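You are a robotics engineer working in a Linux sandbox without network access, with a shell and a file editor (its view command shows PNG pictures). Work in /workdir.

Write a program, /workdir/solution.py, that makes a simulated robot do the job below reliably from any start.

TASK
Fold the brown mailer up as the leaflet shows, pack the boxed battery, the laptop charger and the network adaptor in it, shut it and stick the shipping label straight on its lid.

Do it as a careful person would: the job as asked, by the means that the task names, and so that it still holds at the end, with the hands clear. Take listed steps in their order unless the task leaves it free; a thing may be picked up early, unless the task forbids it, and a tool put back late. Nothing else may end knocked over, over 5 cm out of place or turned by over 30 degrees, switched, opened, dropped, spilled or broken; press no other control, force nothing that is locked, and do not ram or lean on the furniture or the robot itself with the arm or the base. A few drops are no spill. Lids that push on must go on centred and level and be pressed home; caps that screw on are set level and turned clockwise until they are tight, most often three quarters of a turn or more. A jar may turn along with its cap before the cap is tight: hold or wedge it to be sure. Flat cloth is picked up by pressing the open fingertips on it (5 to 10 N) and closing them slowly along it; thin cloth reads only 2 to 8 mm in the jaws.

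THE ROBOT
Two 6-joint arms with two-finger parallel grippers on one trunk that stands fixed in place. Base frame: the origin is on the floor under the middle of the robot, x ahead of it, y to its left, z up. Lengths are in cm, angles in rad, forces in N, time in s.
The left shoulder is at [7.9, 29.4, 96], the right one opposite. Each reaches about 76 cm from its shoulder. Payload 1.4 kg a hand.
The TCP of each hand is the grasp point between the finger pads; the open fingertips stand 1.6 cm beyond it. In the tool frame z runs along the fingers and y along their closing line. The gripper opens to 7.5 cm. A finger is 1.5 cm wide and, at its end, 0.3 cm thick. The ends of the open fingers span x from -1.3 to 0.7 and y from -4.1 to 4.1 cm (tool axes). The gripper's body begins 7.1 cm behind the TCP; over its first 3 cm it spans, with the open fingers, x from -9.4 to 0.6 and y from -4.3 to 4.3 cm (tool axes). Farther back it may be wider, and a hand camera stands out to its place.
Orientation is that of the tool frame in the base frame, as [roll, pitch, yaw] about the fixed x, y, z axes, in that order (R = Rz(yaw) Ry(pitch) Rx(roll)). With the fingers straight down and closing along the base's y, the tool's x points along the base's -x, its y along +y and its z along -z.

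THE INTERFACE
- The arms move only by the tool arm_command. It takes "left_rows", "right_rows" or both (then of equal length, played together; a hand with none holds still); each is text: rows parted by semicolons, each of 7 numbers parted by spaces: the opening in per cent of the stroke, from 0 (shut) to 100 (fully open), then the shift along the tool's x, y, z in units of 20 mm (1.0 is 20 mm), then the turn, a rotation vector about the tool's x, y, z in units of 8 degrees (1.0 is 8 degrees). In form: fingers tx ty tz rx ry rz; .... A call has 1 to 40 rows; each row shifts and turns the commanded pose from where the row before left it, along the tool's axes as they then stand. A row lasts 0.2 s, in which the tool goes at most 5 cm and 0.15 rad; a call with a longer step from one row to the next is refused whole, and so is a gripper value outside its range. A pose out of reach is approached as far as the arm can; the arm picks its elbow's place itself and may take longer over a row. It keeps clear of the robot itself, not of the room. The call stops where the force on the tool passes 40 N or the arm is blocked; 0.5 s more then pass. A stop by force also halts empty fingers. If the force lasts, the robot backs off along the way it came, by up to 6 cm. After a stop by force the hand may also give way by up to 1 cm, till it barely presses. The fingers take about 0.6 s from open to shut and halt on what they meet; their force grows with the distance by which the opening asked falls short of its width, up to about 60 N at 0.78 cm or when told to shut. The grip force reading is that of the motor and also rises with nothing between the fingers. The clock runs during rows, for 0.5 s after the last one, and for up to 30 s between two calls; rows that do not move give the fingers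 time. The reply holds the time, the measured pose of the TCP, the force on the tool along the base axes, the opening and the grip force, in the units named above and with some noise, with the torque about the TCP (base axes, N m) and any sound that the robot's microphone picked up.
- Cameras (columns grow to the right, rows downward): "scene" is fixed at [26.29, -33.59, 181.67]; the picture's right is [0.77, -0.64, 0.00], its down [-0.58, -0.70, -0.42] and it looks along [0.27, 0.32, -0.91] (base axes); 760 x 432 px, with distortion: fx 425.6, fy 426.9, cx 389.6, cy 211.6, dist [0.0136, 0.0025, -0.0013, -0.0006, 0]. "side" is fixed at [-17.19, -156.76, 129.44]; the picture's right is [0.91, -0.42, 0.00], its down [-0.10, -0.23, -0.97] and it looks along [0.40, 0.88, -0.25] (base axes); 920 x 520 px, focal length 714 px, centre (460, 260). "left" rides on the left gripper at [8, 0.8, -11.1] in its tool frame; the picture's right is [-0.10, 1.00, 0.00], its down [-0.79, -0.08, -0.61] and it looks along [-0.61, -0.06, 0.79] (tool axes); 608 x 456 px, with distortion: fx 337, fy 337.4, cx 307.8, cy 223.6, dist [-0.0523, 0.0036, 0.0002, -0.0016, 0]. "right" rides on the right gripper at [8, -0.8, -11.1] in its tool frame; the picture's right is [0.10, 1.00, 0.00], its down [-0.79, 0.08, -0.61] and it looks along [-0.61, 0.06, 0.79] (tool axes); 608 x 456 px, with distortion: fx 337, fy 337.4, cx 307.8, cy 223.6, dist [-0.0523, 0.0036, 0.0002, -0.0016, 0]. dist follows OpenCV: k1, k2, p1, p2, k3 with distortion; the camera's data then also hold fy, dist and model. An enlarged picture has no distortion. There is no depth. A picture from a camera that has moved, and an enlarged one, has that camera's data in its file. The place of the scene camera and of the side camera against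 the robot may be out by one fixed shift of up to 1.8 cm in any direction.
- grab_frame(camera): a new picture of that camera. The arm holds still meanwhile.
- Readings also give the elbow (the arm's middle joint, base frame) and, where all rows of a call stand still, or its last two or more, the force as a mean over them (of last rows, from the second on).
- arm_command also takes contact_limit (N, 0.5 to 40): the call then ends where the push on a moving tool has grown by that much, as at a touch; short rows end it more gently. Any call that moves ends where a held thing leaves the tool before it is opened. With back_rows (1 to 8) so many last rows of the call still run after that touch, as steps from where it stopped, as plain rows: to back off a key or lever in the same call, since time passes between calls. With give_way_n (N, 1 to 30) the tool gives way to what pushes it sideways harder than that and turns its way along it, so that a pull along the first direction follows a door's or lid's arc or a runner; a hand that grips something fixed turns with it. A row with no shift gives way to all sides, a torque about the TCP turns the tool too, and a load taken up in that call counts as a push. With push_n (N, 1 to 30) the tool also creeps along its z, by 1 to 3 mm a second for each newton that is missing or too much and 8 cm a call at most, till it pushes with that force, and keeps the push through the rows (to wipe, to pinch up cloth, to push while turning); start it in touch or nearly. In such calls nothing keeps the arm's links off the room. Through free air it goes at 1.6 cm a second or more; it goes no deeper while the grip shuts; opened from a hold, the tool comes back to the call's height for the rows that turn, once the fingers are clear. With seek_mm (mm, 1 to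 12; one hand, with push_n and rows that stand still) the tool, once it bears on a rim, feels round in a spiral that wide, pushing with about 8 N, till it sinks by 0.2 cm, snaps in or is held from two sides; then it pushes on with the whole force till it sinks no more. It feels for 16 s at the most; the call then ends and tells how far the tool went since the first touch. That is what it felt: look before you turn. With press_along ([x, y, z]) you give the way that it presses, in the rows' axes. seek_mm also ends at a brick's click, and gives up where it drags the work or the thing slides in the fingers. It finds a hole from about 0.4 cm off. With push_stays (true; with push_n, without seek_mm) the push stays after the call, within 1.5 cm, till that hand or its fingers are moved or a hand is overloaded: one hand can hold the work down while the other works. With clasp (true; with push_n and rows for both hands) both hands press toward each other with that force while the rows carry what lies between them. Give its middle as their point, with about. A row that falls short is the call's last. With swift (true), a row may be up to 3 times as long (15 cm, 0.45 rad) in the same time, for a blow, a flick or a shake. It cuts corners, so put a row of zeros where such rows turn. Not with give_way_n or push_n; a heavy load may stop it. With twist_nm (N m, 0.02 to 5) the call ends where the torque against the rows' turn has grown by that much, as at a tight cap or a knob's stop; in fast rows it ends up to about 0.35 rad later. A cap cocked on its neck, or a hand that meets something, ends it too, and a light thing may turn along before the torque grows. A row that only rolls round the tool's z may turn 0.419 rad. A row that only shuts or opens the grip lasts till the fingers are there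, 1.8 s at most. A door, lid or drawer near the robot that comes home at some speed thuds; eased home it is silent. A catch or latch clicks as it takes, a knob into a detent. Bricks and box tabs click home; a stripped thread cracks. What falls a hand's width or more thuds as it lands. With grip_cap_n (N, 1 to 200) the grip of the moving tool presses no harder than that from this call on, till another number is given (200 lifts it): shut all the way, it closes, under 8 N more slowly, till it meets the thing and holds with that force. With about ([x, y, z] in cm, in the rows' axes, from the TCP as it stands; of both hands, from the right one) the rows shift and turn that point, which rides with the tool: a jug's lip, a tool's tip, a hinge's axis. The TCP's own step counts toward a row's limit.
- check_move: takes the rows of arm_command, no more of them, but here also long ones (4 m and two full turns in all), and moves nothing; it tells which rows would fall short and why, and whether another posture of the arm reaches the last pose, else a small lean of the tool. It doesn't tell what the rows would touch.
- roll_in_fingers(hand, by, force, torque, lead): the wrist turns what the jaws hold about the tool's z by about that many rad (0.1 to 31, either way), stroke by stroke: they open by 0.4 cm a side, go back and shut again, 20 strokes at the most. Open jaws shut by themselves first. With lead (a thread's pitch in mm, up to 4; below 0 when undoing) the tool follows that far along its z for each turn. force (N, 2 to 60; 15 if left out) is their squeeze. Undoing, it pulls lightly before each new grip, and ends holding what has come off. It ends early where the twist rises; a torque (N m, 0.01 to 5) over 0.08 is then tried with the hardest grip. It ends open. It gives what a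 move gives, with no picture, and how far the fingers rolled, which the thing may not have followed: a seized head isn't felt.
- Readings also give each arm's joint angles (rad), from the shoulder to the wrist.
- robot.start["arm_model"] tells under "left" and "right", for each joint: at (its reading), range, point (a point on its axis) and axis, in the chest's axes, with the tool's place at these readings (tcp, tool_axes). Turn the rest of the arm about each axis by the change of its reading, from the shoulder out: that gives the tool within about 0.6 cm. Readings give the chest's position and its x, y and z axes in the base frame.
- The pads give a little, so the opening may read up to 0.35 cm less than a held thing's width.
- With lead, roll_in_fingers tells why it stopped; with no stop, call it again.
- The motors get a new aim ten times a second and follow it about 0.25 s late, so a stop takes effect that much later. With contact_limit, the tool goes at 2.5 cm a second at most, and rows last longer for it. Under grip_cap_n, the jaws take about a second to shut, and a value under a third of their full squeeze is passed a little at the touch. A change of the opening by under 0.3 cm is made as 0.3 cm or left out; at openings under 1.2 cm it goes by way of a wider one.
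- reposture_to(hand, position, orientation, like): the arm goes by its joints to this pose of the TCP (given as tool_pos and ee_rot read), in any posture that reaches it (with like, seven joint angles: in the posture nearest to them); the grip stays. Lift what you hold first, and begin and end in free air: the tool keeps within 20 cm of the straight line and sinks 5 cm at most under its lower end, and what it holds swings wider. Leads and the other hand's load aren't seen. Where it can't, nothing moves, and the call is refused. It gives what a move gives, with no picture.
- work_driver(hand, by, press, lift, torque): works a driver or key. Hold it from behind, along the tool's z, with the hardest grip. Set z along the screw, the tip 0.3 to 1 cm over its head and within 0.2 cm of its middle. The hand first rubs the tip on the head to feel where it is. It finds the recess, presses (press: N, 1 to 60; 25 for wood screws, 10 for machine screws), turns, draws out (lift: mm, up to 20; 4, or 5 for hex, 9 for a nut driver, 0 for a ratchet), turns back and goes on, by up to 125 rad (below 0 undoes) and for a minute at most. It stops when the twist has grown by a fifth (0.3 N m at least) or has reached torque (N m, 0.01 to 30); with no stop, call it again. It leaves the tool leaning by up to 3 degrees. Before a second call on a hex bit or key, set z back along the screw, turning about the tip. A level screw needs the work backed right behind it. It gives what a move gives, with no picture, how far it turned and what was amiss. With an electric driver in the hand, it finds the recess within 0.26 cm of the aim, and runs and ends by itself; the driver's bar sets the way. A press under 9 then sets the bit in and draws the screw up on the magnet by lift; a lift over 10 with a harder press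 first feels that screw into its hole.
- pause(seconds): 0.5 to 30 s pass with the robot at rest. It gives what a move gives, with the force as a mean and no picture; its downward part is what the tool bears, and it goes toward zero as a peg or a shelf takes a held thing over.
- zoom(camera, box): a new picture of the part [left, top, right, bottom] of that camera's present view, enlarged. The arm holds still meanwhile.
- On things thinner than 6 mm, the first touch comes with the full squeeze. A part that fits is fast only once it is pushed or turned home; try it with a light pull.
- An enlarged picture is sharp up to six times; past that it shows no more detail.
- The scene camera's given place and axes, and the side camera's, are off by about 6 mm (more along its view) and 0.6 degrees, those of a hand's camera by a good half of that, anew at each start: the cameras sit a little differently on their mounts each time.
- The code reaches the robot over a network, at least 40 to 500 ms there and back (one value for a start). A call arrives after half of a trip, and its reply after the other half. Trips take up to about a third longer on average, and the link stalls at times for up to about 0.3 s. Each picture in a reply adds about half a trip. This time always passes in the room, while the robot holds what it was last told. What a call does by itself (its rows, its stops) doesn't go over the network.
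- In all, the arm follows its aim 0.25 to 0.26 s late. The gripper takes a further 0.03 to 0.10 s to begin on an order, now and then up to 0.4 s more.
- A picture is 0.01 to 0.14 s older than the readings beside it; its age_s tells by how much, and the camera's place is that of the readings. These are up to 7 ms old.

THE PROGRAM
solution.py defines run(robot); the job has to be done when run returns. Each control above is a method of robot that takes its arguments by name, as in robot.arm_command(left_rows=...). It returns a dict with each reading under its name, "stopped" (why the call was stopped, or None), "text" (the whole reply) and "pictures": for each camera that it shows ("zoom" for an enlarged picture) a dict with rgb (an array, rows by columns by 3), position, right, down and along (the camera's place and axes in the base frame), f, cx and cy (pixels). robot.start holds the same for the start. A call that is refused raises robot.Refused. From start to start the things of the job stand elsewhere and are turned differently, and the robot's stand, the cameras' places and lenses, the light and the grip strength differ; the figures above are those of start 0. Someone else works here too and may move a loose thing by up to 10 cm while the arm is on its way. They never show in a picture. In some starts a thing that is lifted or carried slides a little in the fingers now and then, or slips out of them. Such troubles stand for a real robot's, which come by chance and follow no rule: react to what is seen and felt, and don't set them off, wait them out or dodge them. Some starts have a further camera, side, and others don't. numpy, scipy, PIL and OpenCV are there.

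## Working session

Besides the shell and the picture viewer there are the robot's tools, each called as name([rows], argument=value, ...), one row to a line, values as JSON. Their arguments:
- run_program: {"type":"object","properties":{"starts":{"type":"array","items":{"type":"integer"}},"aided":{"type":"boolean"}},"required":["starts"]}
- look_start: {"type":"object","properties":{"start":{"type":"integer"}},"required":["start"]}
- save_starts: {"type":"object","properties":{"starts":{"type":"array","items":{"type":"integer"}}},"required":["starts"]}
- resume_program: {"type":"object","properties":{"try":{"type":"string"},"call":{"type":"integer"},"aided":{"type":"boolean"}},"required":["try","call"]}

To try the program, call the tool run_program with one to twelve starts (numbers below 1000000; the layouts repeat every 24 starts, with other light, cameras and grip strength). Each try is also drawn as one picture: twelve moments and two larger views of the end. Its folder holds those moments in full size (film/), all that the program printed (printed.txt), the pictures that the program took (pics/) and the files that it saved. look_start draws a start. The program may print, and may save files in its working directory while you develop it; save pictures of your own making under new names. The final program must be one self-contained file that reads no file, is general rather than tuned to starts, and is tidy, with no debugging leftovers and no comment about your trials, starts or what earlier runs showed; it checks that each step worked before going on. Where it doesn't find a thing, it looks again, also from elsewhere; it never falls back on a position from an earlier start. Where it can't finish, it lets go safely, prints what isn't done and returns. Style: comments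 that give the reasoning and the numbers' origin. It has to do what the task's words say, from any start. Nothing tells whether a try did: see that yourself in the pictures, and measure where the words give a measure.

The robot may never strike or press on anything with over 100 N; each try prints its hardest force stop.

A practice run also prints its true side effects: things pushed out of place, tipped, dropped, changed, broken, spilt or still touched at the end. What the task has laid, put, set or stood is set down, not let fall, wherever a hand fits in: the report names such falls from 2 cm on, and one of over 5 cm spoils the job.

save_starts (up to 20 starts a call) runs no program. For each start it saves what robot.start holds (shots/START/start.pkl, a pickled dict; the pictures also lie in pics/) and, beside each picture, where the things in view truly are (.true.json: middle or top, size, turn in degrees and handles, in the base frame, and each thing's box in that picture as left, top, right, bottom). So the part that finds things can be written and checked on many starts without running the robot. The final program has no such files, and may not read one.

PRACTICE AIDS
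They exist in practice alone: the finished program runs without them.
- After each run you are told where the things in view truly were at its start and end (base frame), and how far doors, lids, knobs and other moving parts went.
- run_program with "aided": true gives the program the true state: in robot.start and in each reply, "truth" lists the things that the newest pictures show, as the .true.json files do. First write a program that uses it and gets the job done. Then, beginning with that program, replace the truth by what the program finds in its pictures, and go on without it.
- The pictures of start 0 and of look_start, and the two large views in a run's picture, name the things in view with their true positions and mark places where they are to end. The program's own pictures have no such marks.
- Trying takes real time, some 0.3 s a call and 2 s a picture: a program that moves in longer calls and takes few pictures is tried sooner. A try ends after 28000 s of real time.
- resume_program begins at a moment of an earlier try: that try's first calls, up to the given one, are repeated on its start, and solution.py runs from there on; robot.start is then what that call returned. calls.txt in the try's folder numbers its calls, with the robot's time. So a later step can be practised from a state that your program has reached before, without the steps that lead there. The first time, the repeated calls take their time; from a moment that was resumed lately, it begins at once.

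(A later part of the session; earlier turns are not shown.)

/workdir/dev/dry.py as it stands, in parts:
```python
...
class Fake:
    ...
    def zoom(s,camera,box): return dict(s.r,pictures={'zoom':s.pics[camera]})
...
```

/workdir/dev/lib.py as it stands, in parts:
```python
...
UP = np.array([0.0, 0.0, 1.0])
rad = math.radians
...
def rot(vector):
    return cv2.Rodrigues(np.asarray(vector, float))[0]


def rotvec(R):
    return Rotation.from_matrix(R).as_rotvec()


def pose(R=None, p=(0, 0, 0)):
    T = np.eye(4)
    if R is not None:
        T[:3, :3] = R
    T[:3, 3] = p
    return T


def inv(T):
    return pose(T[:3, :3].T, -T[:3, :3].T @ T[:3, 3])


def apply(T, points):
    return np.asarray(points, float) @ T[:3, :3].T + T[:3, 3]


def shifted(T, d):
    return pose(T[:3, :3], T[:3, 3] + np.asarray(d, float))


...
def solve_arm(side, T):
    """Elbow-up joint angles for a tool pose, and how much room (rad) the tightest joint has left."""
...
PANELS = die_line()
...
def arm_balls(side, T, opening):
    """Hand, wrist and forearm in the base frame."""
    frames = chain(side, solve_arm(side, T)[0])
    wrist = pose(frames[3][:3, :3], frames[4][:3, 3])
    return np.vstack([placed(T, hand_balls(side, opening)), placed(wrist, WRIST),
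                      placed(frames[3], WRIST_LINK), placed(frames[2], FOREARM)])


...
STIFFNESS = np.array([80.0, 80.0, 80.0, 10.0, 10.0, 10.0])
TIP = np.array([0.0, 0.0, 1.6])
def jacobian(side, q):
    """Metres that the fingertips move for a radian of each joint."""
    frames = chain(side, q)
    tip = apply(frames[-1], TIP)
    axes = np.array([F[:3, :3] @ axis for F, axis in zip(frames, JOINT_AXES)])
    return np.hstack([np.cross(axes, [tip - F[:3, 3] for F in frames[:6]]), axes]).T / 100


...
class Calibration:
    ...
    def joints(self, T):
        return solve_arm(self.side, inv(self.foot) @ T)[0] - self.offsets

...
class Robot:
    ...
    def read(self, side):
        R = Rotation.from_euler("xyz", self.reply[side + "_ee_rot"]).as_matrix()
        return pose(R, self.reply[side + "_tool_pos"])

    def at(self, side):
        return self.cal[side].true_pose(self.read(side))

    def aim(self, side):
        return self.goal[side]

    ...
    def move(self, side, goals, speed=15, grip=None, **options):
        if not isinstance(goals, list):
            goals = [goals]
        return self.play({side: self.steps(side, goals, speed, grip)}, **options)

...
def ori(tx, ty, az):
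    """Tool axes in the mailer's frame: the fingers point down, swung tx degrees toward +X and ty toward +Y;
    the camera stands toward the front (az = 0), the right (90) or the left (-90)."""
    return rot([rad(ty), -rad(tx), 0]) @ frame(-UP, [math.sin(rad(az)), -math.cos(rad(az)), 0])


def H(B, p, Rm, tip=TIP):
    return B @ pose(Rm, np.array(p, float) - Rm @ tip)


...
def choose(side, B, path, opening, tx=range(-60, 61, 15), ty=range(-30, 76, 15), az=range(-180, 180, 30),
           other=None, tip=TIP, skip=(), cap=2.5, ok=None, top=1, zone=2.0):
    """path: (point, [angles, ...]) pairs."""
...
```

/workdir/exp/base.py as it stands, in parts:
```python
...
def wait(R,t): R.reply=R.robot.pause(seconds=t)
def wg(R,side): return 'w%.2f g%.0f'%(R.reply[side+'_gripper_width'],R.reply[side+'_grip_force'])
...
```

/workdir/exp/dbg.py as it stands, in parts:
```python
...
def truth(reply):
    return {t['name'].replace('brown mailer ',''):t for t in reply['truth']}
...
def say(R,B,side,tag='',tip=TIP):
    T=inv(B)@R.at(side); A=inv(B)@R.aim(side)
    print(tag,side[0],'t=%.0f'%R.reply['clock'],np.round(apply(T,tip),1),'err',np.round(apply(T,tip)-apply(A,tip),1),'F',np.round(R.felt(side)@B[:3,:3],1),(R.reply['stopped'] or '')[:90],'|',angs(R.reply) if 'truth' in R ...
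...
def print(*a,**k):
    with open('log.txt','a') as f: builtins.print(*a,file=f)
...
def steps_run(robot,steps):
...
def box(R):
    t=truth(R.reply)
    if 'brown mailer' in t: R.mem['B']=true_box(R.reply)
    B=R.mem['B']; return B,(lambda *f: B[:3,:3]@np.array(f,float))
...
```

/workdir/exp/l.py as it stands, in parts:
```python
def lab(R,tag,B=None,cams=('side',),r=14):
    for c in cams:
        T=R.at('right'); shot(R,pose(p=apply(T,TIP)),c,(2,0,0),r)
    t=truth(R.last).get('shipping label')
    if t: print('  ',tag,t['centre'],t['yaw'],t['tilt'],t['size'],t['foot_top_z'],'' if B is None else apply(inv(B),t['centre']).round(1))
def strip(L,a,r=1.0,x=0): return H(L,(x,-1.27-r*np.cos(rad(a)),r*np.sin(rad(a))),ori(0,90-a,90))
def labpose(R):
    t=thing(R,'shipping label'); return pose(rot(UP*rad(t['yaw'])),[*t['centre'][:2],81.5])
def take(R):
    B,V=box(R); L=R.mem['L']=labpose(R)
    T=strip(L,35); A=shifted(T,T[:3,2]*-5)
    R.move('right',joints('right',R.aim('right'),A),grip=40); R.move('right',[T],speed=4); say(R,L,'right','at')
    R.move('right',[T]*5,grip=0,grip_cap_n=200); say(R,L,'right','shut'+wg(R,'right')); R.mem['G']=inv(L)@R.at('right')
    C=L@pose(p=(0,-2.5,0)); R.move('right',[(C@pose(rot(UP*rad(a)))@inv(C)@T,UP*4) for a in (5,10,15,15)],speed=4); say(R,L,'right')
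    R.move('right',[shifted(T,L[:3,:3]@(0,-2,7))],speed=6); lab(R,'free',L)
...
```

View /workdir/pics/sheet.png

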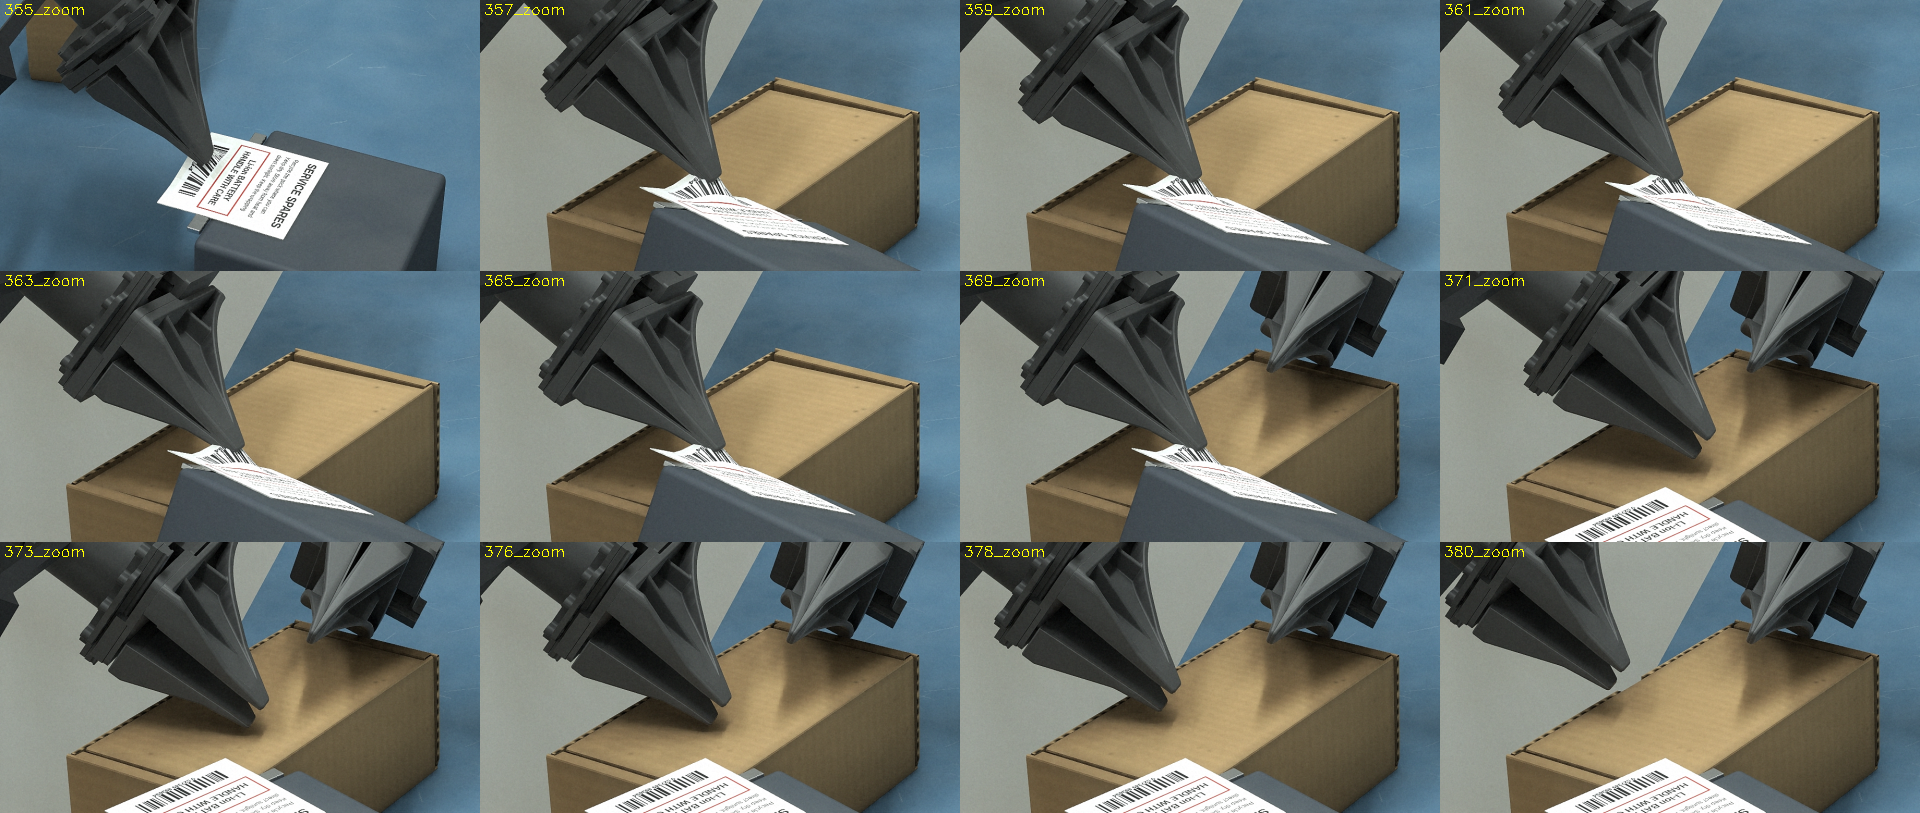

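```bash
cd /workdir; python3 - <<'E'
s=open('exp/l.py').read()
open('exp/l2.py','w').write(s[:s.index('def take')]+'''def moment(R,side):
    q=solve_arm(side,R.read(side))[0]; t=(solve_arm(side,R.cmd[side])[0]-q)*STIFFNESS; return np.linalg.solve(jacobian(side,q).T,t)
def take(R):
    B,V=box(R); L=R.mem['L']=labpose(R)
    T=strip(L,35,x=.5); A=shifted(T,T[:3,2]*-5)
    R.move('right',joints('right',R.aim('right'),A),grip=40); R.move('right',[T],speed=4); say(R,L,'right','at')
    R.move('right',[T]*5,grip=0,grip_cap_n=200); say(R,L,'right','shut'+wg(R,'right'))
    def free(tag):
        W=moment(R,'right'); T1=inv(L)@R.at('right'); t=truth(R.robot.zoom(camera='side',box=[450,380,620,500]))['shipping label']
        print(tag,apply(T1,TIP).round(1),np.degrees(rotvec(R.at('right')[:3,:3]@T[:3,:3].T)@L[:3,:3]).round(0),'F',(W[:3]@L[:3,:3]).round(1),'M',(W[3:]@L[:3,:3]).round(0),wg(R,'right'),t['centre'],t['yaw'],t['tilt'],t['foot_top_z']); return t['foot_top_z'][0]>81.7
    free('shut')
    for f in (5,9):
        R.move('right',[(T,L[:3,:3]@(0,f,2))],speed=4); wait(R,1)
        if free('push %d'%f): return
    for a in (4,8,12,16,20,0,-8,-16,-24):
        R.move('right',[(T@pose(rot(UP*rad(a))),UP*4)],speed=4); wait(R,1)
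        if free('roll %d'%a): return
def run(robot): SHOW[:]=['xx']; steps_run(robot,[take])
''')
E
EXTRA="exp/l2.py" dev/b >/dev/null
```

```text
(no output)
```

run_program(starts=[4], aided=true)

```text
start 4: the program ran to its end; ended at 41 s after 38 calls; force stops 0; side effects: sp label is still touched; picture: runs/075_start4/film.png
truly, at the start (base frame, cm): brown mailer middle [45.3, 2.2, 74.1], turned -81.0 degrees; boxed battery middle [56.8, 41.1, 74.8], turned -91.0 degrees; brown mailer inside top [45.7, 2.2, 74.3], turned -81.0 degrees; laptop charger middle [33.1, 35.3, 75.1], turned 85.0 degrees; network adaptor middle [58.2, -16.3, 74.8], turned 33.0 degrees; shipping label middle [58.4, -30.0, 81.5], turned -102.0 degrees; brown mailer left front ear middle [35.1, 12.9, 74.1], turned to -0.0 degrees (shut 90.0, open 0.0); brown mailer left inner wall middle [42.0, 23.8, 74.1], turned to 0.0 degrees (shut 90.0, open 0.0); brown mailer left wall top middle [42.6, 19.9, 74.1], turned to 0.0 degrees (shut 90.0, open 0.0); brown mailer left outer wall middle [43.2, 16.0, 74.1], turned to -0.0 degrees (shut 90.0, open 0.0); brown mailer left back ear middle [51.7, 15.4, 74.1], turned to 0.0 degrees (shut 90.0, open 0.0); brown mailer front wall middle [36.8, 0.9, 74.1], turned to -0.0 degrees (shut 90.0, open 0.0); brown mailer left lid wing middle [60.1, 16.4, 74.1], turned to 0.0 degrees (shut 90.0, open 0.0); brown mailer back wall middle [53.7, 3.4, 74.1], turned to -0.0 degrees (shut 90.0, open 0.0); brown mailer right inner wall middle [48.5, -19.5, 74.1], turned to 0.0 degrees (shut 90.0, open 0.0); brown mailer right front ear middle [38.8, -11.1, 74.1], turned to -0.0 degrees (shut 90.0, open 0.0)
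truly, at the end (base frame, cm): brown mailer middle [45.3, 2.2, 74.1], turned -81.0 degrees; boxed battery middle [56.8, 41.1, 74.8], turned -91.0 degrees; brown mailer inside top [45.7, 2.2, 74.3], turned -81.0 degrees; laptop charger middle [33.1, 35.3, 75.1], turned 85.0 degrees; network adaptor middle [58.2, -16.3, 74.8], turned 33.0 degrees; shipping label middle [58.8, -30.3, 82.5], turned -98.0 degrees; label feeder middle [63.2, -31.2, 78.1], turned -98.0 degrees; brown mailer right inner wall middle [48.5, -19.5, 74.1], turned to 0.0 degrees (shut 90.0, open 0.0); brown mailer right wall top middle [48.0, -15.6, 74.1], turned to 0.0 degrees (shut 90.0, open 0.0); brown mailer right outer wall middle [47.4, -11.7, 74.1], turned to -0.0 degrees (shut 90.0, open 0.0); brown mailer right back ear middle [55.4, -8.6, 74.1], turned to 0.0 degrees (shut 90.0, open 0.0); brown mailer right lid wing middle [63.7, -7.0, 74.1], turned to 0.0 degrees (shut 90.0, open 0.0); brown mailer left front ear middle [35.1, 12.9, 74.1], turned to -0.0 degrees (shut 90.0, open 0.0); brown mailer left inner wall middle [42.0, 23.8, 74.1], turned to 0.0 degrees (shut 90.0, open 0.0); brown mailer right front ear middle [38.8, -11.1, 74.1], turned to -0.0 degrees (shut 90.0, open 0.0); brown mailer left wall top middle [42.6, 19.9, 74.1], turned to 0.0 degrees (shut 90.0, open 0.0)
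truly, parts that move: brown mailer left front ear turns from 90 (shut) to 0 (open) degrees: -0 at the start, -0 to -0 on the way, -0 at the end; brown mailer left inner wall turns from 90 (shut) to 0 (open) degrees: 0 at the start, 0 to 0 on the way, 0 at the end; brown mailer left wall top turns from 90 (shut) to 0 (open) degrees: 0 at the start, 0 to 0 on the way, 0 at the end; brown mailer left outer wall turns from 90 (shut) to 0 (open) degrees: -0 at the start, -0 to -0 on the way, -0 at the end; brown mailer left back ear turns from 90 (shut) to 0 (open) degrees: 0 at the start, 0 to 0 on the way, 0 at the end; brown mailer front wall turns from 90 (shut) to 0 (open) degrees: -0 at the start, -0 to -0 on the way, -0 at the end; brown mailer left lid wing turns from 90 (shut) to 0 (open) degrees: 0 at the start, 0 to 0 on the way, 0 at the end; brown mailer back wall turns from 90 (shut) to 0 (open) degrees: -0 at the start, -0 to -0 on the way, -0 at the end
```

```bash
cd /workdir; dev/log 150
```

```text
== take
 shipping label [58.4, -30.0, 81.5] -102.0 0 in box [33.9 7.9 7.5]
at r t=7 [0.4 -2.3 0.5] err [-0.1 -0.3 -0.] F [0.2 2.7 -1.5] | 45.3 2.2 74.1 -81.0 0 | 
shutw0.00 g48 r t=9 [0.5 -2.2 1.] err [-0. -0.1 0.4] F [0.2 3.3 -2.6] | 45.3 2.2 74.1 -81.0 0 | 
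shut [0.5 -2.2 1.] [1. -0. -0.] F [-0.1 4.4 -1.6] M [-45. 1. -10.] w0.00 g48 [58.4, -30.0, 82.3] -102.0 0 [81.5, 83.0]
push 5 [0.5 -2.1 1.1] [1. -0. -0.] F [-0.2 9.7 0.] M [-41. -1. -13.] w0.00 g48 [58.4, -30.0, 82.3] -102.0 0 [81.5, 83.0]
push 9 [0.5 -2.1 1.2] [1. -0. -0.] F [-0.7 13.9 -0.3] M [-36. -9. -24.] w0.00 g48 [58.4, -30.0, 82.3] -102.0 0 [81.5, 83.0]
roll 4 [0.5 -2.1 1.1] [1. 0. -1.] F [-0.7 4.9 1.9] M [-56. 33. -49.] w0.03 g48 [58.4, -30.0, 82.3] -102.0 0 [81.5, 83.1]
roll 8 [0.5 -2.1 1.2] [0. 2. -2.] F [-1.2 5. 2.6] M [-89. 63. -84.] w0.03 g50 [58.4, -30.0, 82.3] -102.0 0 [81.5, 83.1]
roll 12 [0.5 -2.1 1.2] [0. 4. -4.] F [-0. 3.2 2.4] M [-53. 94. -65.] w0.12 g52 [58.4, -30.0, 82.3] -102.0 0 [81.5, 83.1]
roll 16 [0.5 -2.1 1.2] [0. 6. -5.] F [0. 3.5 3.3] M [-88. 111. -76.] w0.21 g52 [58.4, -30.0, 82.3] -102.0 0 [81.5, 83.2]
roll 20 [0.4 -2. 1.3] [1. 9. -7.] F [-0. 4. 3.8] M [-118. 120. -84.] w0.36 g52 [58.4, -30.0, 82.4] -102.0 0 [81.5, 83.2]
roll 0 [0.4 -2.1 1.1] [0. -0. -0.] F [0.8 1.9 -0.7] M [86. 2. 20.] w0.00 g48 [58.4, -30.0, 82.3] -102.0 0 [81.5, 83.1]
roll -8 [0.4 -2.1 1.1] [1. -2. 1.] F [2. 2.6 -0.2] M [84. -53. 90.] w0.03 g50 [58.4, -30.0, 82.2] -102.0 0 [81.5, 83.0]
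roll -16 [0.6 -2. 1.2] [2. -7. 5.] F [-0.1 3.9 0.7] M [34. -104. 52.] w0.18 g52 [58.5, -30.3, 82.3] -100.0 1 [81.5, 83.0]
roll -24 [0.6 -1.8 1.5] [2. -13. 9.] F [0.9 2.8 0.1] M [69. -103. 80.] w0.30 g52 [58.8, -30.3, 82.5] -98.0 4 [81.6, 83.3]
```

```bash
cd /workdir; python3 - <<'E'
s=open('exp/l2.py').read()
s=s.replace("x=.5","x=-.6")
s=s[:s.index("    for f in (5,9):")]+'''    for f in ((0,0,0),(0,0,4),(0,6,0),(0,6,4),(0,0,8),(0,0,12),(0,-6,4),(-4,0,4),(-8,0,4),(4,0,4),(8,0,4)):
        R.move('right',[(T,L[:3,:3]@f)],speed=4)
        if free(str(f)): return
        wait(R,2)
        if free('   later'): return
def run(robot): SHOW[:]=['xx']; steps_run(robot,[take])
'''
open('exp/l2.py','w').write(s)
E
EXTRA="exp/l2.py" dev/b >/dev/null
```

```text
(no output)
```

run_program(starts=[4], aided=true)

```text
start 4: the program ran to its end; ended at 56 s after 49 calls; force stops 0; side effects: sp label is still touched; picture: runs/076_start4/film.png
truly, at the start (base frame, cm): brown mailer middle [45.3, 2.2, 74.1], turned -81.0 degrees; boxed battery middle [56.8, 41.1, 74.8], turned -91.0 degrees; brown mailer inside top [45.7, 2.2, 74.3], turned -81.0 degrees; laptop charger middle [33.1, 35.3, 75.1], turned 85.0 degrees; network adaptor middle [58.2, -16.3, 74.8], turned 33.0 degrees; shipping label middle [58.4, -30.0, 81.5], turned -102.0 degrees; brown mailer left front ear middle [35.1, 12.9, 74.1], turned to -0.0 degrees (shut 90.0, open 0.0); brown mailer left inner wall middle [42.0, 23.8, 74.1], turned to 0.0 degrees (shut 90.0, open 0.0); brown mailer left wall top middle [42.6, 19.9, 74.1], turned to 0.0 degrees (shut 90.0, open 0.0); brown mailer left outer wall middle [43.2, 16.0, 74.1], turned to -0.0 degrees (shut 90.0, open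 0.0); brown mailer left back ear middle [51.7, 15.4, 74.1], turned to 0.0 degrees (shut 90.0, open 0.0); brown mailer front wall middle [36.8, 0.9, 74.1], turned to -0.0 degrees (shut 90.0, open 0.0); brown mailer left lid wing middle [60.1, 16.4, 74.1], turned to 0.0 degrees (shut 90.0, open 0.0); brown mailer back wall middle [53.7, 3.4, 74.1], turned to -0.0 degrees (shut 90.0, open 0.0); brown mailer right inner wall middle [48.5, -19.5, 74.1], turned to 0.0 degrees (shut 90.0, open 0.0); brown mailer right front ear middle [38.8, -11.1, 74.1], turned to -0.0 degrees (shut 90.0, open 0.0)
truly, at the end (base frame, cm): brown mailer middle [45.3, 2.2, 74.1], turned -81.0 degrees; boxed battery middle [56.8, 41.1, 74.8], turned -91.0 degrees; brown mailer inside top [45.7, 2.2, 74.3], turned -81.0 degrees; laptop charger middle [33.1, 35.3, 75.1], turned 85.0 degrees; network adaptor middle [58.2, -16.3, 74.8], turned 33.0 degrees; shipping label middle [58.4, -30.1, 82.3], turned -102.0 degrees; label feeder middle [62.8, -31.0, 77.7], turned -102.0 degrees; brown mailer right inner wall middle [48.5, -19.5, 74.1], turned to 0.0 degrees (shut 90.0, open 0.0); brown mailer right wall top middle [48.0, -15.6, 74.1], turned to 0.0 degrees (shut 90.0, open 0.0); brown mailer right outer wall middle [47.4, -11.7, 74.1], turned to -0.0 degrees (shut 90.0, open 0.0); brown mailer right back ear middle [55.4, -8.6, 74.1], turned to 0.0 degrees (shut 90.0, open 0.0); brown mailer right lid wing middle [63.7, -7.0, 74.1], turned to 0.0 degrees (shut 90.0, open 0.0); brown mailer right front ear middle [38.8, -11.1, 74.1], turned to -0.0 degrees (shut 90.0, open 0.0); brown mailer left front ear middle [35.1, 12.9, 74.1], turned to -0.0 degrees (shut 90.0, open 0.0); brown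 mailer left inner wall middle [42.0, 23.8, 74.1], turned to 0.0 degrees (shut 90.0, open 0.0); brown mailer left wall top middle [42.6, 19.9, 74.1], turned to 0.0 degrees (shut 90.0, open 0.0)
truly, parts that move: brown mailer left front ear turns from 90 (shut) to 0 (open) degrees: -0 at the start, -0 to -0 on the way, -0 at the end; brown mailer left inner wall turns from 90 (shut) to 0 (open) degrees: 0 at the start, 0 to 0 on the way, 0 at the end; brown mailer left wall top turns from 90 (shut) to 0 (open) degrees: 0 at the start, 0 to 0 on the way, 0 at the end; brown mailer left outer wall turns from 90 (shut) to 0 (open) degrees: -0 at the start, -0 to -0 on the way, -0 at the end; brown mailer left back ear turns from 90 (shut) to 0 (open) degrees: 0 at the start, 0 to 0 on the way, 0 at the end; brown mailer front wall turns from 90 (shut) to 0 (open) degrees: -0 at the start, -0 to -0 on the way, -0 at the end; brown mailer left lid wing turns from 90 (shut) to 0 (open) degrees: 0 at the start, 0 to 0 on the way, 0 at the end; brown mailer back wall turns from 90 (shut) to 0 (open) degrees: -0 at the start, -0 to -0 on the way, -0 at the end
```

```bash
cd /workdir; dev/log 150
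```

```text
== take
 shipping label [58.4, -30.0, 81.5] -102.0 0 in box [33.9 7.9 7.5]
at r t=7 [-0.6 -2.4 0.6] err [0. -0.3 -0.] F [0.2 2.8 -1.6] | 45.3 2.2 74.1 -81.0 0 | 
shutw0.03 g49 r t=9 [-0.7 -2.5 1.2] err [-0.1 -0.4 0.6] F [0.3 8.1 -5.3] | 45.3 2.2 74.1 -81.0 0 | 
shut [-0.7 -2.5 1.2] [0. -1. -1.] F [1.9 6. -5.5] M [42. 18. 41.] w0.03 g49 [58.4, -30.1, 82.3] -102.0 0 [81.5, 83.0]
(0, 0, 0) [-0.6 -2.5 1.2] [0. -1. -1.] F [1.3 6.6 -5.5] M [33. 8. 25.] w0.03 g49 [58.4, -30.1, 82.3] -102.0 0 [81.5, 83.0]
 later [-0.6 -2.5 1.2] [0. -1. -1.] F [1.3 6.6 -5.5] M [33. 8. 25.] w0.03 g49 [58.4, -30.1, 82.3] -102.0 0 [81.5, 83.0]
(0, 0, 4) [-0.6 -2.5 1.3] [1. -1. -1.] F [0.1 9.2 -1.4] M [-23. -4. -3.] w0.03 g49 [58.4, -30.1, 82.3] -102.0 0 [81.5, 83.0]
 later [-0.6 -2.5 1.4] [1. -1. -1.] F [-0. 9.4 -1.5] M [-24. -5. -7.] w0.03 g49 [58.4, -30.1, 82.3] -102.0 0 [81.5, 83.0]
(0, 6, 0) [-0.6 -2.4 1.3] [1. -1. -1.] F [-0.2 14.4 -5.] M [-19. -9. -15.] w0.03 g49 [58.4, -30.1, 82.3] -102.0 0 [81.5, 83.1]
 later [-0.6 -2.4 1.3] [1. -1. -1.] F [-0.3 14.6 -5.1] M [-21. -10. -17.] w0.03 g48 [58.4, -30.1, 82.3] -102.0 0 [81.5, 83.1]
(0, 6, 4) [-0.6 -2.4 1.5] [1. -1. -1.] F [-0.1 14.9 -1.7] M [-11. -6. -9.] w0.03 g48 [58.4, -30.1, 82.3] -102.0 0 [81.5, 83.1]
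 later [-0.6 -2.4 1.5] [1. -1. -1.] F [-0. 14.9 -1.4] M [-18. -5. -9.] w0.03 g49 [58.4, -30.1, 82.3] -102.0 0 [81.5, 83.1]
(0, 0, 8) [-0.6 -2.4 1.5] [1. -1. -1.] F [0.4 8.9 2.4] M [-16. 3. 3.] w0.03 g49 [58.4, -30.1, 82.3] -102.0 0 [81.5, 83.1]
 later [-0.6 -2.4 1.5] [1. -1. -1.] F [0.5 8.8 2.6] M [-19. 5. 5.] w0.03 g48 [58.4, -30.1, 82.3] -102.0 0 [81.5, 83.1]
(0, 0, 12) [-0.6 -2.2 1.7] [2. -1. -1.] F [0.5 8.6 6.6] M [-23. 6. 6.] w0.03 g49 [58.5, -30.1, 82.4] -102.0 0 [81.6, 83.2]
 later [-0.6 -2.2 1.7] [2. -1. -1.] F [0.5 8.5 6.4] M [-16. 5. 6.] w0.03 g49 [58.5, -30.1, 82.4] -102.0 1 [81.6, 83.2]
(0, -6, 4) [-0.6 -2.5 1.3] [1. -1. -1.] F [0.6 2.6 -1.7] M [-4. 3. 6.] w0.03 g49 [58.4, -30.1, 82.3] -102.0 0 [81.5, 83.0]
 later [-0.6 -2.5 1.2] [1. -1. -1.] F [0.8 2.5 -1.4] M [-11. 7. 9.] w0.03 g48 [58.4, -30.1, 82.3] -102.0 0 [81.5, 83.1]
(-4, 0, 4) [-1.1 -2.5 1.4] [1. -1. -0.] F [-2.2 8.9 -1.6] M [-8. 12. 19.] w0.03 g49 [58.4, -30.1, 82.3] -102.0 0 [81.5, 83.1]
 later [-1.1 -2.5 1.3] [1. -1. -0.] F [-2.3 8.8 -1.4] M [-14. 12. 16.] w0.03 g49 [58.4, -30.1, 82.3] -102.0 0 [81.5, 83.1]
(-8, 0, 4) [-1.3 -2.5 1.3] [1. -0. 0.] F [-6. 8.3 -1.4] M [-4. 13. 19.] w0.03 g49 [58.4, -30.1, 82.3] -102.0 0 [81.5, 83.1]
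 later [-1.3 -2.5 1.3] [1. -0. 0.] F [-6.1 8.5 -1.3] M [-10. 12. 15.] w0.03 g49 [58.4, -30.1, 82.3] -102.0 0 [81.5, 83.1]
(4, 0, 4) [-0.5 -2.4 1.4] [1. -1. -1.] F [4.4 8. -1.7] M [5. 3. 6.] w0.03 g48 [58.4, -30.1, 82.3] -102.0 0 [81.5, 83.1]
 later [-0.5 -2.4 1.3] [1. -1. -1.] F [4.1 7.9 -1.7] M [9. -1. 3.] w0.03 g49 [58.4, -30.1, 82.3] -102.0 0 [81.5, 83.0]
(8, 0, 4) [-0.2 -2.4 1.3] [1. -1. -1.] F [7.4 7.9 -1.2] M [-9. -5. -8.] w0.03 g49 [58.4, -30.1, 82.3] -102.0 0 [81.5, 83.0]
 later [-0.2 -2.4 1.3] [1. -1. -1.] F [7.7 7.7 -1.3] M [-2. -3. -3.] w0.03 g49 [58.4, -30.1, 82.3] -102.0 0 [81.5, 83.0]
```

```bash
cd /workdir; python3 - <<'E'
s=open('exp/l2.py').read()
s=s[:s.index('def take')]+'''def take(R):
    B,V=box(R); L=R.mem['L']=labpose(R)
    T=strip(L,25,x=-.3); A=shifted(T,T[:3,2]*-5)
    R.move('right',joints('right',R.aim('right'),A),grip=40); R.move('right',[T],speed=4); say(R,L,'right','at')
    R.move('right',[T]*5,grip=0,grip_cap_n=200); say(R,L,'right','shut'+wg(R,'right'))
    R.move('right',[shifted(T,L[:3,:3]@(-3,-13,0))],speed=4); L=R.mem['L']=labpose(R); R.move('right',[strip(L,25)],speed=4); say(R,L,'right')
    Rm=choose('left',L,[((-5,4.5,0),[])],0,tx=range(30,71,10),ty=range(0,61,10),az=range(-180,180,30),other=arm_balls('right',strip(L,25),0),skip=PANELS,zone=2)
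    T=H(L,(-5,4.5,0),Rm); R.move('left',joints('left',R.aim('left'),shifted(T,UP*8))+[shifted(T,UP*1)],grip=0); R.move('left',[T,(T,-UP*30)],speed=3); say(R,L,'left'); lab(R,'held',L)
def peel(R):
    L=R.mem['L']; T=strip(L,25)
    def free(tag):
        W=moment(R,'right'); T1=inv(L)@R.at('right'); t=truth(R.robot.zoom(camera='side',box=[400,330,620,500]))['shipping label']
        print(tag,apply(T1,TIP).round(1),'F',(W[:3]@L[:3,:3]).round(1),'M',(W[3:]@L[:3,:3]).round(0),wg(R,'right'),t['centre'],t['yaw'],t['tilt'],t['foot_top_z'],R.reply['stopped']); return t['foot_top_z'][0]>82.2
    for f in ((0,0,15),(0,0,22),(0,0,28),(0,0,34),(0,-15,15),(0,-22,10),(0,-28,0),(0,-34,0)):
        R.move('right',[(T,L[:3,:3]@f)],speed=4)
        if free(str(f)): return
def run(robot): SHOW[:]=['xx']; steps_run(robot,[tuck1,take,peel])
'''
open('exp/l3.py','w').write(s)
E
EXTRA="exp/t.py exp/l3.py" POSE="42 1 -94" dev/b 66:tuck1 >/dev/null
```

```text
(no output)
```

resume_program(try="066_start4", call=288, aided=true)

```text
start 4: the program ran to its end; ended at 697 s after 14 calls; force stops 0; side effects: sp label feed is still touched; sp label is still touched; picture: runs/077_start4/film.png
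truly, at the start (base frame, cm): brown mailer middle [45.3, 2.2, 74.1], turned -81.0 degrees; boxed battery middle [56.8, 41.1, 74.8], turned -91.0 degrees; brown mailer inside top [45.7, 2.2, 74.3], turned -81.0 degrees; laptop charger middle [33.1, 35.3, 75.1], turned 85.0 degrees; network adaptor middle [58.2, -16.3, 74.8], turned 33.0 degrees; shipping label middle [58.4, -30.0, 81.5], turned -102.0 degrees; brown mailer left front ear middle [35.1, 12.9, 74.1], turned to -0.0 degrees (shut 90.0, open 0.0); brown mailer left inner wall middle [42.0, 23.8, 74.1], turned to 0.0 degrees (shut 90.0, open 0.0); brown mailer left wall top middle [42.6, 19.9, 74.1], turned to 0.0 degrees (shut 90.0, open 0.0); brown mailer left outer wall middle [43.2, 16.0, 74.1], turned to -0.0 degrees (shut 90.0, open 0.0); brown mailer left back ear middle [51.7, 15.4, 74.1], turned to 0.0 degrees (shut 90.0, open 0.0); brown mailer front wall middle [36.8, 0.9, 74.1], turned to -0.0 degrees (shut 90.0, open 0.0); brown mailer left lid wing middle [60.1, 16.4, 74.1], turned to 0.0 degrees (shut 90.0, open 0.0); brown mailer back wall middle [53.7, 3.4, 74.1], turned to -0.0 degrees (shut 90.0, open 0.0); brown mailer right inner wall middle [48.5, -19.5, 74.1], turned to 0.0 degrees (shut 90.0, open 0.0); brown mailer right front ear middle [38.8, -11.1, 74.1], turned to -0.0 degrees (shut 90.0, open 0.0)
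truly, at the end (base frame, cm): brown mailer middle [41.7, 1.1, 74.1], turned -95.0 degrees; shipping label middle [48.9, -26.2, 83.5], turned -104.0 degrees; label feeder middle [52.5, -27.1, 78.7], turned -104.0 degrees; brown mailer right wall top middle [40.9, -8.9, 81.4], turned to 93.8 degrees (shut 90.0, open 0.0); brown mailer right outer wall middle [40.8, -9.2, 77.8], turned to 89.6 degrees (shut 90.0, open 0.0); brown mailer right inner wall middle [40.9, -8.5, 77.8], turned to 85.6 degrees (shut 90.0, open 0.0); brown mailer right lid wing middle [41.2, -8.1, 78.6], turned to 89.2 degrees (shut 90.0, open 0.0); brown mailer back wall middle [46.5, 0.7, 77.8], turned to 91.0 degrees (shut 90.0, open 0.0); brown mailer lid middle [41.7, 1.1, 81.2], turned to 91.5 degrees (shut 90.0, open 0.0); brown mailer front wall middle [36.7, 1.5, 77.8], turned to 89.3 degrees (shut 90.0, open 0.0); brown mailer left wall top middle [42.5, 11.1, 81.5], turned to 87.2 degrees (shut 90.0, open 0.0); brown mailer left inner wall middle [42.4, 10.7, 77.9], turned to 92.2 degrees (shut 90.0, open 0.0); brown mailer left outer wall middle [42.5, 11.4, 77.8], turned to 89.6 degrees (shut 90.0, open 0.0)
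truly, parts that move: brown mailer left front ear turns from 90 (shut) to 0 (open) degrees: -0 at the start, -0 to -0 on the way, -0 at the end; brown mailer left inner wall turns from 90 (shut) to 0 (open) degrees: 0 at the start, 0 to 92.2 on the way, 92.2 at the end; brown mailer left wall top turns from 90 (shut) to 0 (open) degrees: 0 at the start, 0 to 87.2 on the way, 87.2 at the end; brown mailer left outer wall turns from 90 (shut) to 0 (open) degrees: -0 at the start, -0 to 89.6 on the way, 89.6 at the end; brown mailer left back ear turns from 90 (shut) to 0 (open) degrees: 0 at the start, 0 to 0 on the way, 0 at the end; brown mailer front wall turns from 90 (shut) to 0 (open) degrees: -0 at the start, -0 to 89.3 on the way, 89.3 at the end; brown mailer left lid wing turns from 90 (shut) to 0 (open) degrees: 0 at the start, 0 to 0 on the way, 0 at the end; brown mailer back wall turns from 90 (shut) to 0 (open) degrees: -0 at the start, -0 to 91 on the way, 91 at the end
```

```bash
cd /workdir; dev/log 170
```

```text
== take
 shipping label [58.4, -30.0, 81.5] -102.0 0 in box [29.5 19.3 7.5]
at r t=676 [-0. -2.4 0.4] err [0.3 -0.3 -0.] F [0. 2.7 -1.4] | None None | 
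shutw0.03 g52 r t=678 [-0.1 -2.2 0.8] err [0.2 -0.1 0.3] F [-0. 2.4 -1.7] | None None | 
 shipping label [47.7, -26.0, 82.0] -104.0 2 in box [26.5 8.3 8.]
 r t=683 [-0.1 -2.4 0.6] err [-0.1 -0.3 0.2] F [0.4 4.8 -3.] | None None | 
 choose left [((60, 10, -150), 0.8, 'table@0')]
!! tight left 0.03 [-0.69 1.26 0.52 0.56 0.8 1.82]
!! hands 1.9
 l t=693 [-4.9 4.7 -0.1] err [0. 0. 0.] F [0. 0. 0.] stopped in row 14 (left hand): the arm was blocked (hand on something outside); the comman | None None | 
 held [47.6, -25.9, 82.1] -104.0 0 [7.6, 7.6, 0.0] [81.5, 82.6] [-0.1 -0.1 0.6]
== peel
!! hands 1.9
(0, 0, 15) [-0.1 -2. 1.4] F [1.7 3.6 14.5] M [-80. 23. 21.] w0.03 g52 [47.9, -26.0, 82.4] -104.0 2 [81.7, 83.0] None
!! hands 1.9
(0, 0, 22) [-0.4 -1.1 3.] F [0.9 -1. 19.3] M [-72. 32. -7.] w0.03 g52 [48.9, -26.2, 83.5] -104.0 10 [82.6, 84.5] None
```

```bash
cd /workdir; python3 - <<'E'
s=open('exp/l2.py').read()
s=s[:s.index("    for f in ((0,0,0)")]+'''    C=L@pose(p=(0,-2.5,0)); wait(R,3)
    for a in (0,3,6,9,12,15,18,21,0,-6,-12,-18):
        R.move('right',[(C@pose(rot(UP*rad(a)))@inv(C)@T,UP*4)]*6,speed=4)
        if free(str(a)): break
    wait(R,1); free('later')
def run(robot): SHOW[:]=['xx']; steps_run(robot,[take])
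'''
s=s.replace("return t['foot_top_z'][0]>81.7","return t['foot_top_z'][1]>83.6")
open('exp/l2.py','w').write(s)
E
EXTRA="exp/l2.py" dev/b >/dev/null
```

```text
(no output)
```

run_program(starts=[4], aided=true)

```text
start 4: the program ran to its end; ended at 41 s after 32 calls; force stops 0; side effects: sp label is still touched; picture: runs/078_start4/film.png
truly, at the start (base frame, cm): brown mailer middle [45.3, 2.2, 74.1], turned -81.0 degrees; boxed battery middle [56.8, 41.1, 74.8], turned -91.0 degrees; brown mailer inside top [45.7, 2.2, 74.3], turned -81.0 degrees; laptop charger middle [33.1, 35.3, 75.1], turned 85.0 degrees; network adaptor middle [58.2, -16.3, 74.8], turned 33.0 degrees; shipping label middle [58.4, -30.0, 81.5], turned -102.0 degrees; brown mailer left front ear middle [35.1, 12.9, 74.1], turned to -0.0 degrees (shut 90.0, open 0.0); brown mailer left inner wall middle [42.0, 23.8, 74.1], turned to 0.0 degrees (shut 90.0, open 0.0); brown mailer left wall top middle [42.6, 19.9, 74.1], turned to 0.0 degrees (shut 90.0, open 0.0); brown mailer left outer wall middle [43.2, 16.0, 74.1], turned to -0.0 degrees (shut 90.0, open 0.0); brown mailer left back ear middle [51.7, 15.4, 74.1], turned to 0.0 degrees (shut 90.0, open 0.0); brown mailer front wall middle [36.8, 0.9, 74.1], turned to -0.0 degrees (shut 90.0, open 0.0); brown mailer left lid wing middle [60.1, 16.4, 74.1], turned to 0.0 degrees (shut 90.0, open 0.0); brown mailer back wall middle [53.7, 3.4, 74.1], turned to -0.0 degrees (shut 90.0, open 0.0); brown mailer right inner wall middle [48.5, -19.5, 74.1], turned to 0.0 degrees (shut 90.0, open 0.0); brown mailer right front ear middle [38.8, -11.1, 74.1], turned to -0.0 degrees (shut 90.0, open 0.0)
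truly, at the end (base frame, cm): brown mailer middle [45.3, 2.2, 74.1], turned -81.0 degrees; boxed battery middle [56.8, 41.1, 74.8], turned -91.0 degrees; brown mailer inside top [45.7, 2.2, 74.3], turned -81.0 degrees; laptop charger middle [33.1, 35.3, 75.1], turned 85.0 degrees; network adaptor middle [58.2, -16.3, 74.8], turned 33.0 degrees; shipping label middle [58.4, -30.1, 82.3], turned -102.0 degrees; label feeder middle [62.8, -30.9, 77.7], turned -102.0 degrees; brown mailer right inner wall middle [48.5, -19.5, 74.1], turned to 0.0 degrees (shut 90.0, open 0.0); brown mailer right wall top middle [48.0, -15.6, 74.1], turned to 0.0 degrees (shut 90.0, open 0.0); brown mailer right outer wall middle [47.4, -11.7, 74.1], turned to -0.0 degrees (shut 90.0, open 0.0); brown mailer right back ear middle [55.4, -8.6, 74.1], turned to 0.0 degrees (shut 90.0, open 0.0); brown mailer right lid wing middle [63.7, -7.0, 74.1], turned to 0.0 degrees (shut 90.0, open 0.0); brown mailer right front ear middle [38.8, -11.1, 74.1], turned to -0.0 degrees (shut 90.0, open 0.0); brown mailer left front ear middle [35.1, 12.9, 74.1], turned to -0.0 degrees (shut 90.0, open 0.0); brown mailer left inner wall middle [42.0, 23.8, 74.1], turned to 0.0 degrees (shut 90.0, open 0.0); brown mailer left wall top middle [42.6, 19.9, 74.1], turned to 0.0 degrees (shut 90.0, open 0.0)
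truly, parts that move: brown mailer left front ear turns from 90 (shut) to 0 (open) degrees: -0 at the start, -0 to -0 on the way, -0 at the end; brown mailer left inner wall turns from 90 (shut) to 0 (open) degrees: 0 at the start, 0 to 0 on the way, 0 at the end; brown mailer left wall top turns from 90 (shut) to 0 (open) degrees: 0 at the start, 0 to 0 on the way, 0 at the end; brown mailer left outer wall turns from 90 (shut) to 0 (open) degrees: -0 at the start, -0 to -0 on the way, -0 at the end; brown mailer left back ear turns from 90 (shut) to 0 (open) degrees: 0 at the start, 0 to 0 on the way, 0 at the end; brown mailer front wall turns from 90 (shut) to 0 (open) degrees: -0 at the start, -0 to -0 on the way, -0 at the end; brown mailer left lid wing turns from 90 (shut) to 0 (open) degrees: 0 at the start, 0 to 0 on the way, 0 at the end; brown mailer back wall turns from 90 (shut) to 0 (open) degrees: -0 at the start, -0 to -0 on the way, -0 at the end
```

```bash
cd /workdir; dev/log 150
```

```text
== take
 shipping label [58.4, -30.0, 81.5] -102.0 0 in box [33.9 7.9 7.5]
at r t=7 [-0.6 -2.4 0.6] err [0. -0.3 -0.] F [0.2 3. -1.7] | 45.3 2.2 74.1 -81.0 0 | 
shutw0.03 g49 r t=9 [-0.7 -2.1 1.] err [-0.1 -0.1 0.4] F [0.2 3. -2.3] | 45.3 2.2 74.1 -81.0 0 | 
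shut [-0.7 -2.1 1.] [1. -0. -0.] F [0.3 3. -2.1] M [-3. 2. 4.] w0.03 g49 [58.4, -30.1, 82.3] -102.0 0 [81.5, 83.0]
0 [-0.7 -2.1 1.1] [1. -0. -0.] F [0.2 4. 1.3] M [-9. -0. -0.] w0.03 g48 [58.4, -30.1, 82.3] -102.0 0 [81.5, 83.0]
3 [-0.7 -2.1 1.1] [1. 0. 2.] F [3.2 2.1 3.5] M [-27. 36. 81.] w0.03 g49 [58.4, -30.1, 82.3] -102.0 0 [81.5, 83.0]
6 [-0.7 -2.1 1.1] [2. 1. 4.] F [2.9 2.8 4.3] M [-60. 15. 81.] w0.03 g49 [58.4, -30.1, 82.3] -102.0 0 [81.5, 83.0]
9 [-0.7 -2.1 1.1] [1. 2. 7.] F [3.3 2.2 3.9] M [-35. 7. 101.] w0.03 g49 [58.4, -30.1, 82.2] -102.0 0 [81.5, 83.0]
12 [-0.8 -2.1 1.1] [2. 2. 10.] F [2.8 3. 5.] M [-81. -14. 92.] w0.06 g50 [58.4, -30.1, 82.2] -102.0 0 [81.5, 83.0]
15 [-0.8 -2.1 1.1] [1. 3. 13.] F [2. 3. 4.5] M [-66. -32. 79.] w0.06 g51 [58.4, -30.1, 82.2] -102.0 0 [81.5, 83.0]
18 [-0.9 -2.1 1.1] [1. 3. 16.] F [2.4 2.6 5.2] M [-79. -36. 89.] w0.09 g52 [58.4, -30.1, 82.2] -102.0 0 [81.5, 83.0]
21 [-0.9 -2.1 1.1] [1. 3. 19.] F [2.4 2.8 4.4] M [-60. -39. 92.] w0.12 g52 [58.4, -30.1, 82.2] -102.0 0 [81.5, 83.0]
0 [-0.8 -2.2 1.1] [1. -0. 1.] F [-2.5 6.7 -0.1] M [-25. -39. -73.] w0.03 g49 [58.4, -30.1, 82.3] -102.0 0 [81.5, 83.0]
-6 [-0.6 -2.2 1.2] [-0. -2. -5.] F [-2.5 5.5 -1.1] M [19. -19. -87.] w0.03 g49 [58.4, -30.1, 82.3] -102.0 0 [81.5, 83.1]
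-12 [-0.5 -2.2 1.2] [-0. -3. -10.] F [-4. 7.7 -0.8] M [-43. -28. -152.] w0.06 g50 [58.4, -30.1, 82.3] -102.0 0 [81.5, 83.1]
-18 [-0.4 -2.3 1.2] [-1. -4. -16.] F [-3.5 7.3 -0.9] M [-37. -26. -154.] w0.12 g52 [58.4, -30.1, 82.3] -102.0 0 [81.5, 83.2]
later [-0.4 -2.3 1.2] [-1. -4. -16.] F [-3.1 6.9 -0.9] M [-28. -20. -142.] w0.12 g52 [58.4, -30.1, 82.3] -102.0 0 [81.5, 83.2]
```

```bash
cd /workdir; cat runs/072*/calls.txt runs/073*/calls.txt | tr '\n' ';'; python3 - <<'E'
s=open('exp/l2.py').read()
s=s[:s.index("def take")]+'''def take(R):
    B,V=box(R); L=R.mem['L']=labpose(R)
    def free(tag):
        W=moment(R,'right'); T1=inv(L)@R.at('right'); t=truth(R.robot.zoom(camera='side',box=[450,380,620,500]))['shipping label']
        print(tag,apply(T1,TIP).round(1),'F',(W[:3]@L[:3,:3]).round(1),'M',(W[3:]@L[:3,:3]).round(0),wg(R,'right'),t['centre'],t['yaw'],t['tilt'],t['foot_top_z']); return t['tilt']>8
    for r in (.5,.1,-.3):
        T=strip(L,25,r,x=0); A=shifted(T,T[:3,2]*-5)
        R.move('right',joints('right',R.aim('right'),A),grip=30); R.move('right',[T],speed=4); free('at %s'%r)
        R.move('right',[T]*5,grip=0,grip_cap_n=200); free('shut')
        for f in ((0,0,5),(0,0,10),(0,-8,6)):
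            R.move('right',[(T,L[:3,:3]@f)]*3,speed=4)
            if free(str(f)): return
        R.move('right',[T]); R.move('right',[T]*3,grip=30); R.move('right',[A],speed=4); free('off')
    T=H(L,(0,0,0),ori(0,25,90)); R.move('right',[shifted(A,UP*4),shifted(T,UP*3)],grip=0); R.move('right',[T,(T,UP*-10)],speed=4); free('top')
    R.move('right',[(shifted(T,L[:3,1]*-3),UP*-10)],speed=4); free('drag')
def run(robot): SHOW[:]=['xx']; steps_run(robot,[take])
'''
open('exp/l2.py','w').write(s)
E
EXTRA="exp/l2.py" dev/b >/dev/null
```

```text
1 0.1 s grab_frame;2 4.9 s arm_command;3 6.9 s arm_command;4 8.3 s arm_command;5 8.5 s zoom;6 10.8 s arm_command;7 10.9 s zoom;8 12.1 s arm_command;9 12.2 s zoom;10 13.3 s arm_command;11 13.5 s zoom;12 15.8 s arm_command;13 15.9 s zoom;14 19.5 s arm_command;15 19.6 s zoom;1 0.1 s grab_frame;2 4.9 s arm_command;3 6.9 s arm_command;4 8.8 s arm_command;5 10.4 s arm_command;6 11.4 s arm_command;7 11.6 s zoom;8 12.7 s arm_command;9 12.8 s zoom;10 14.0 s arm_command;11 14.1 s zoom;
```

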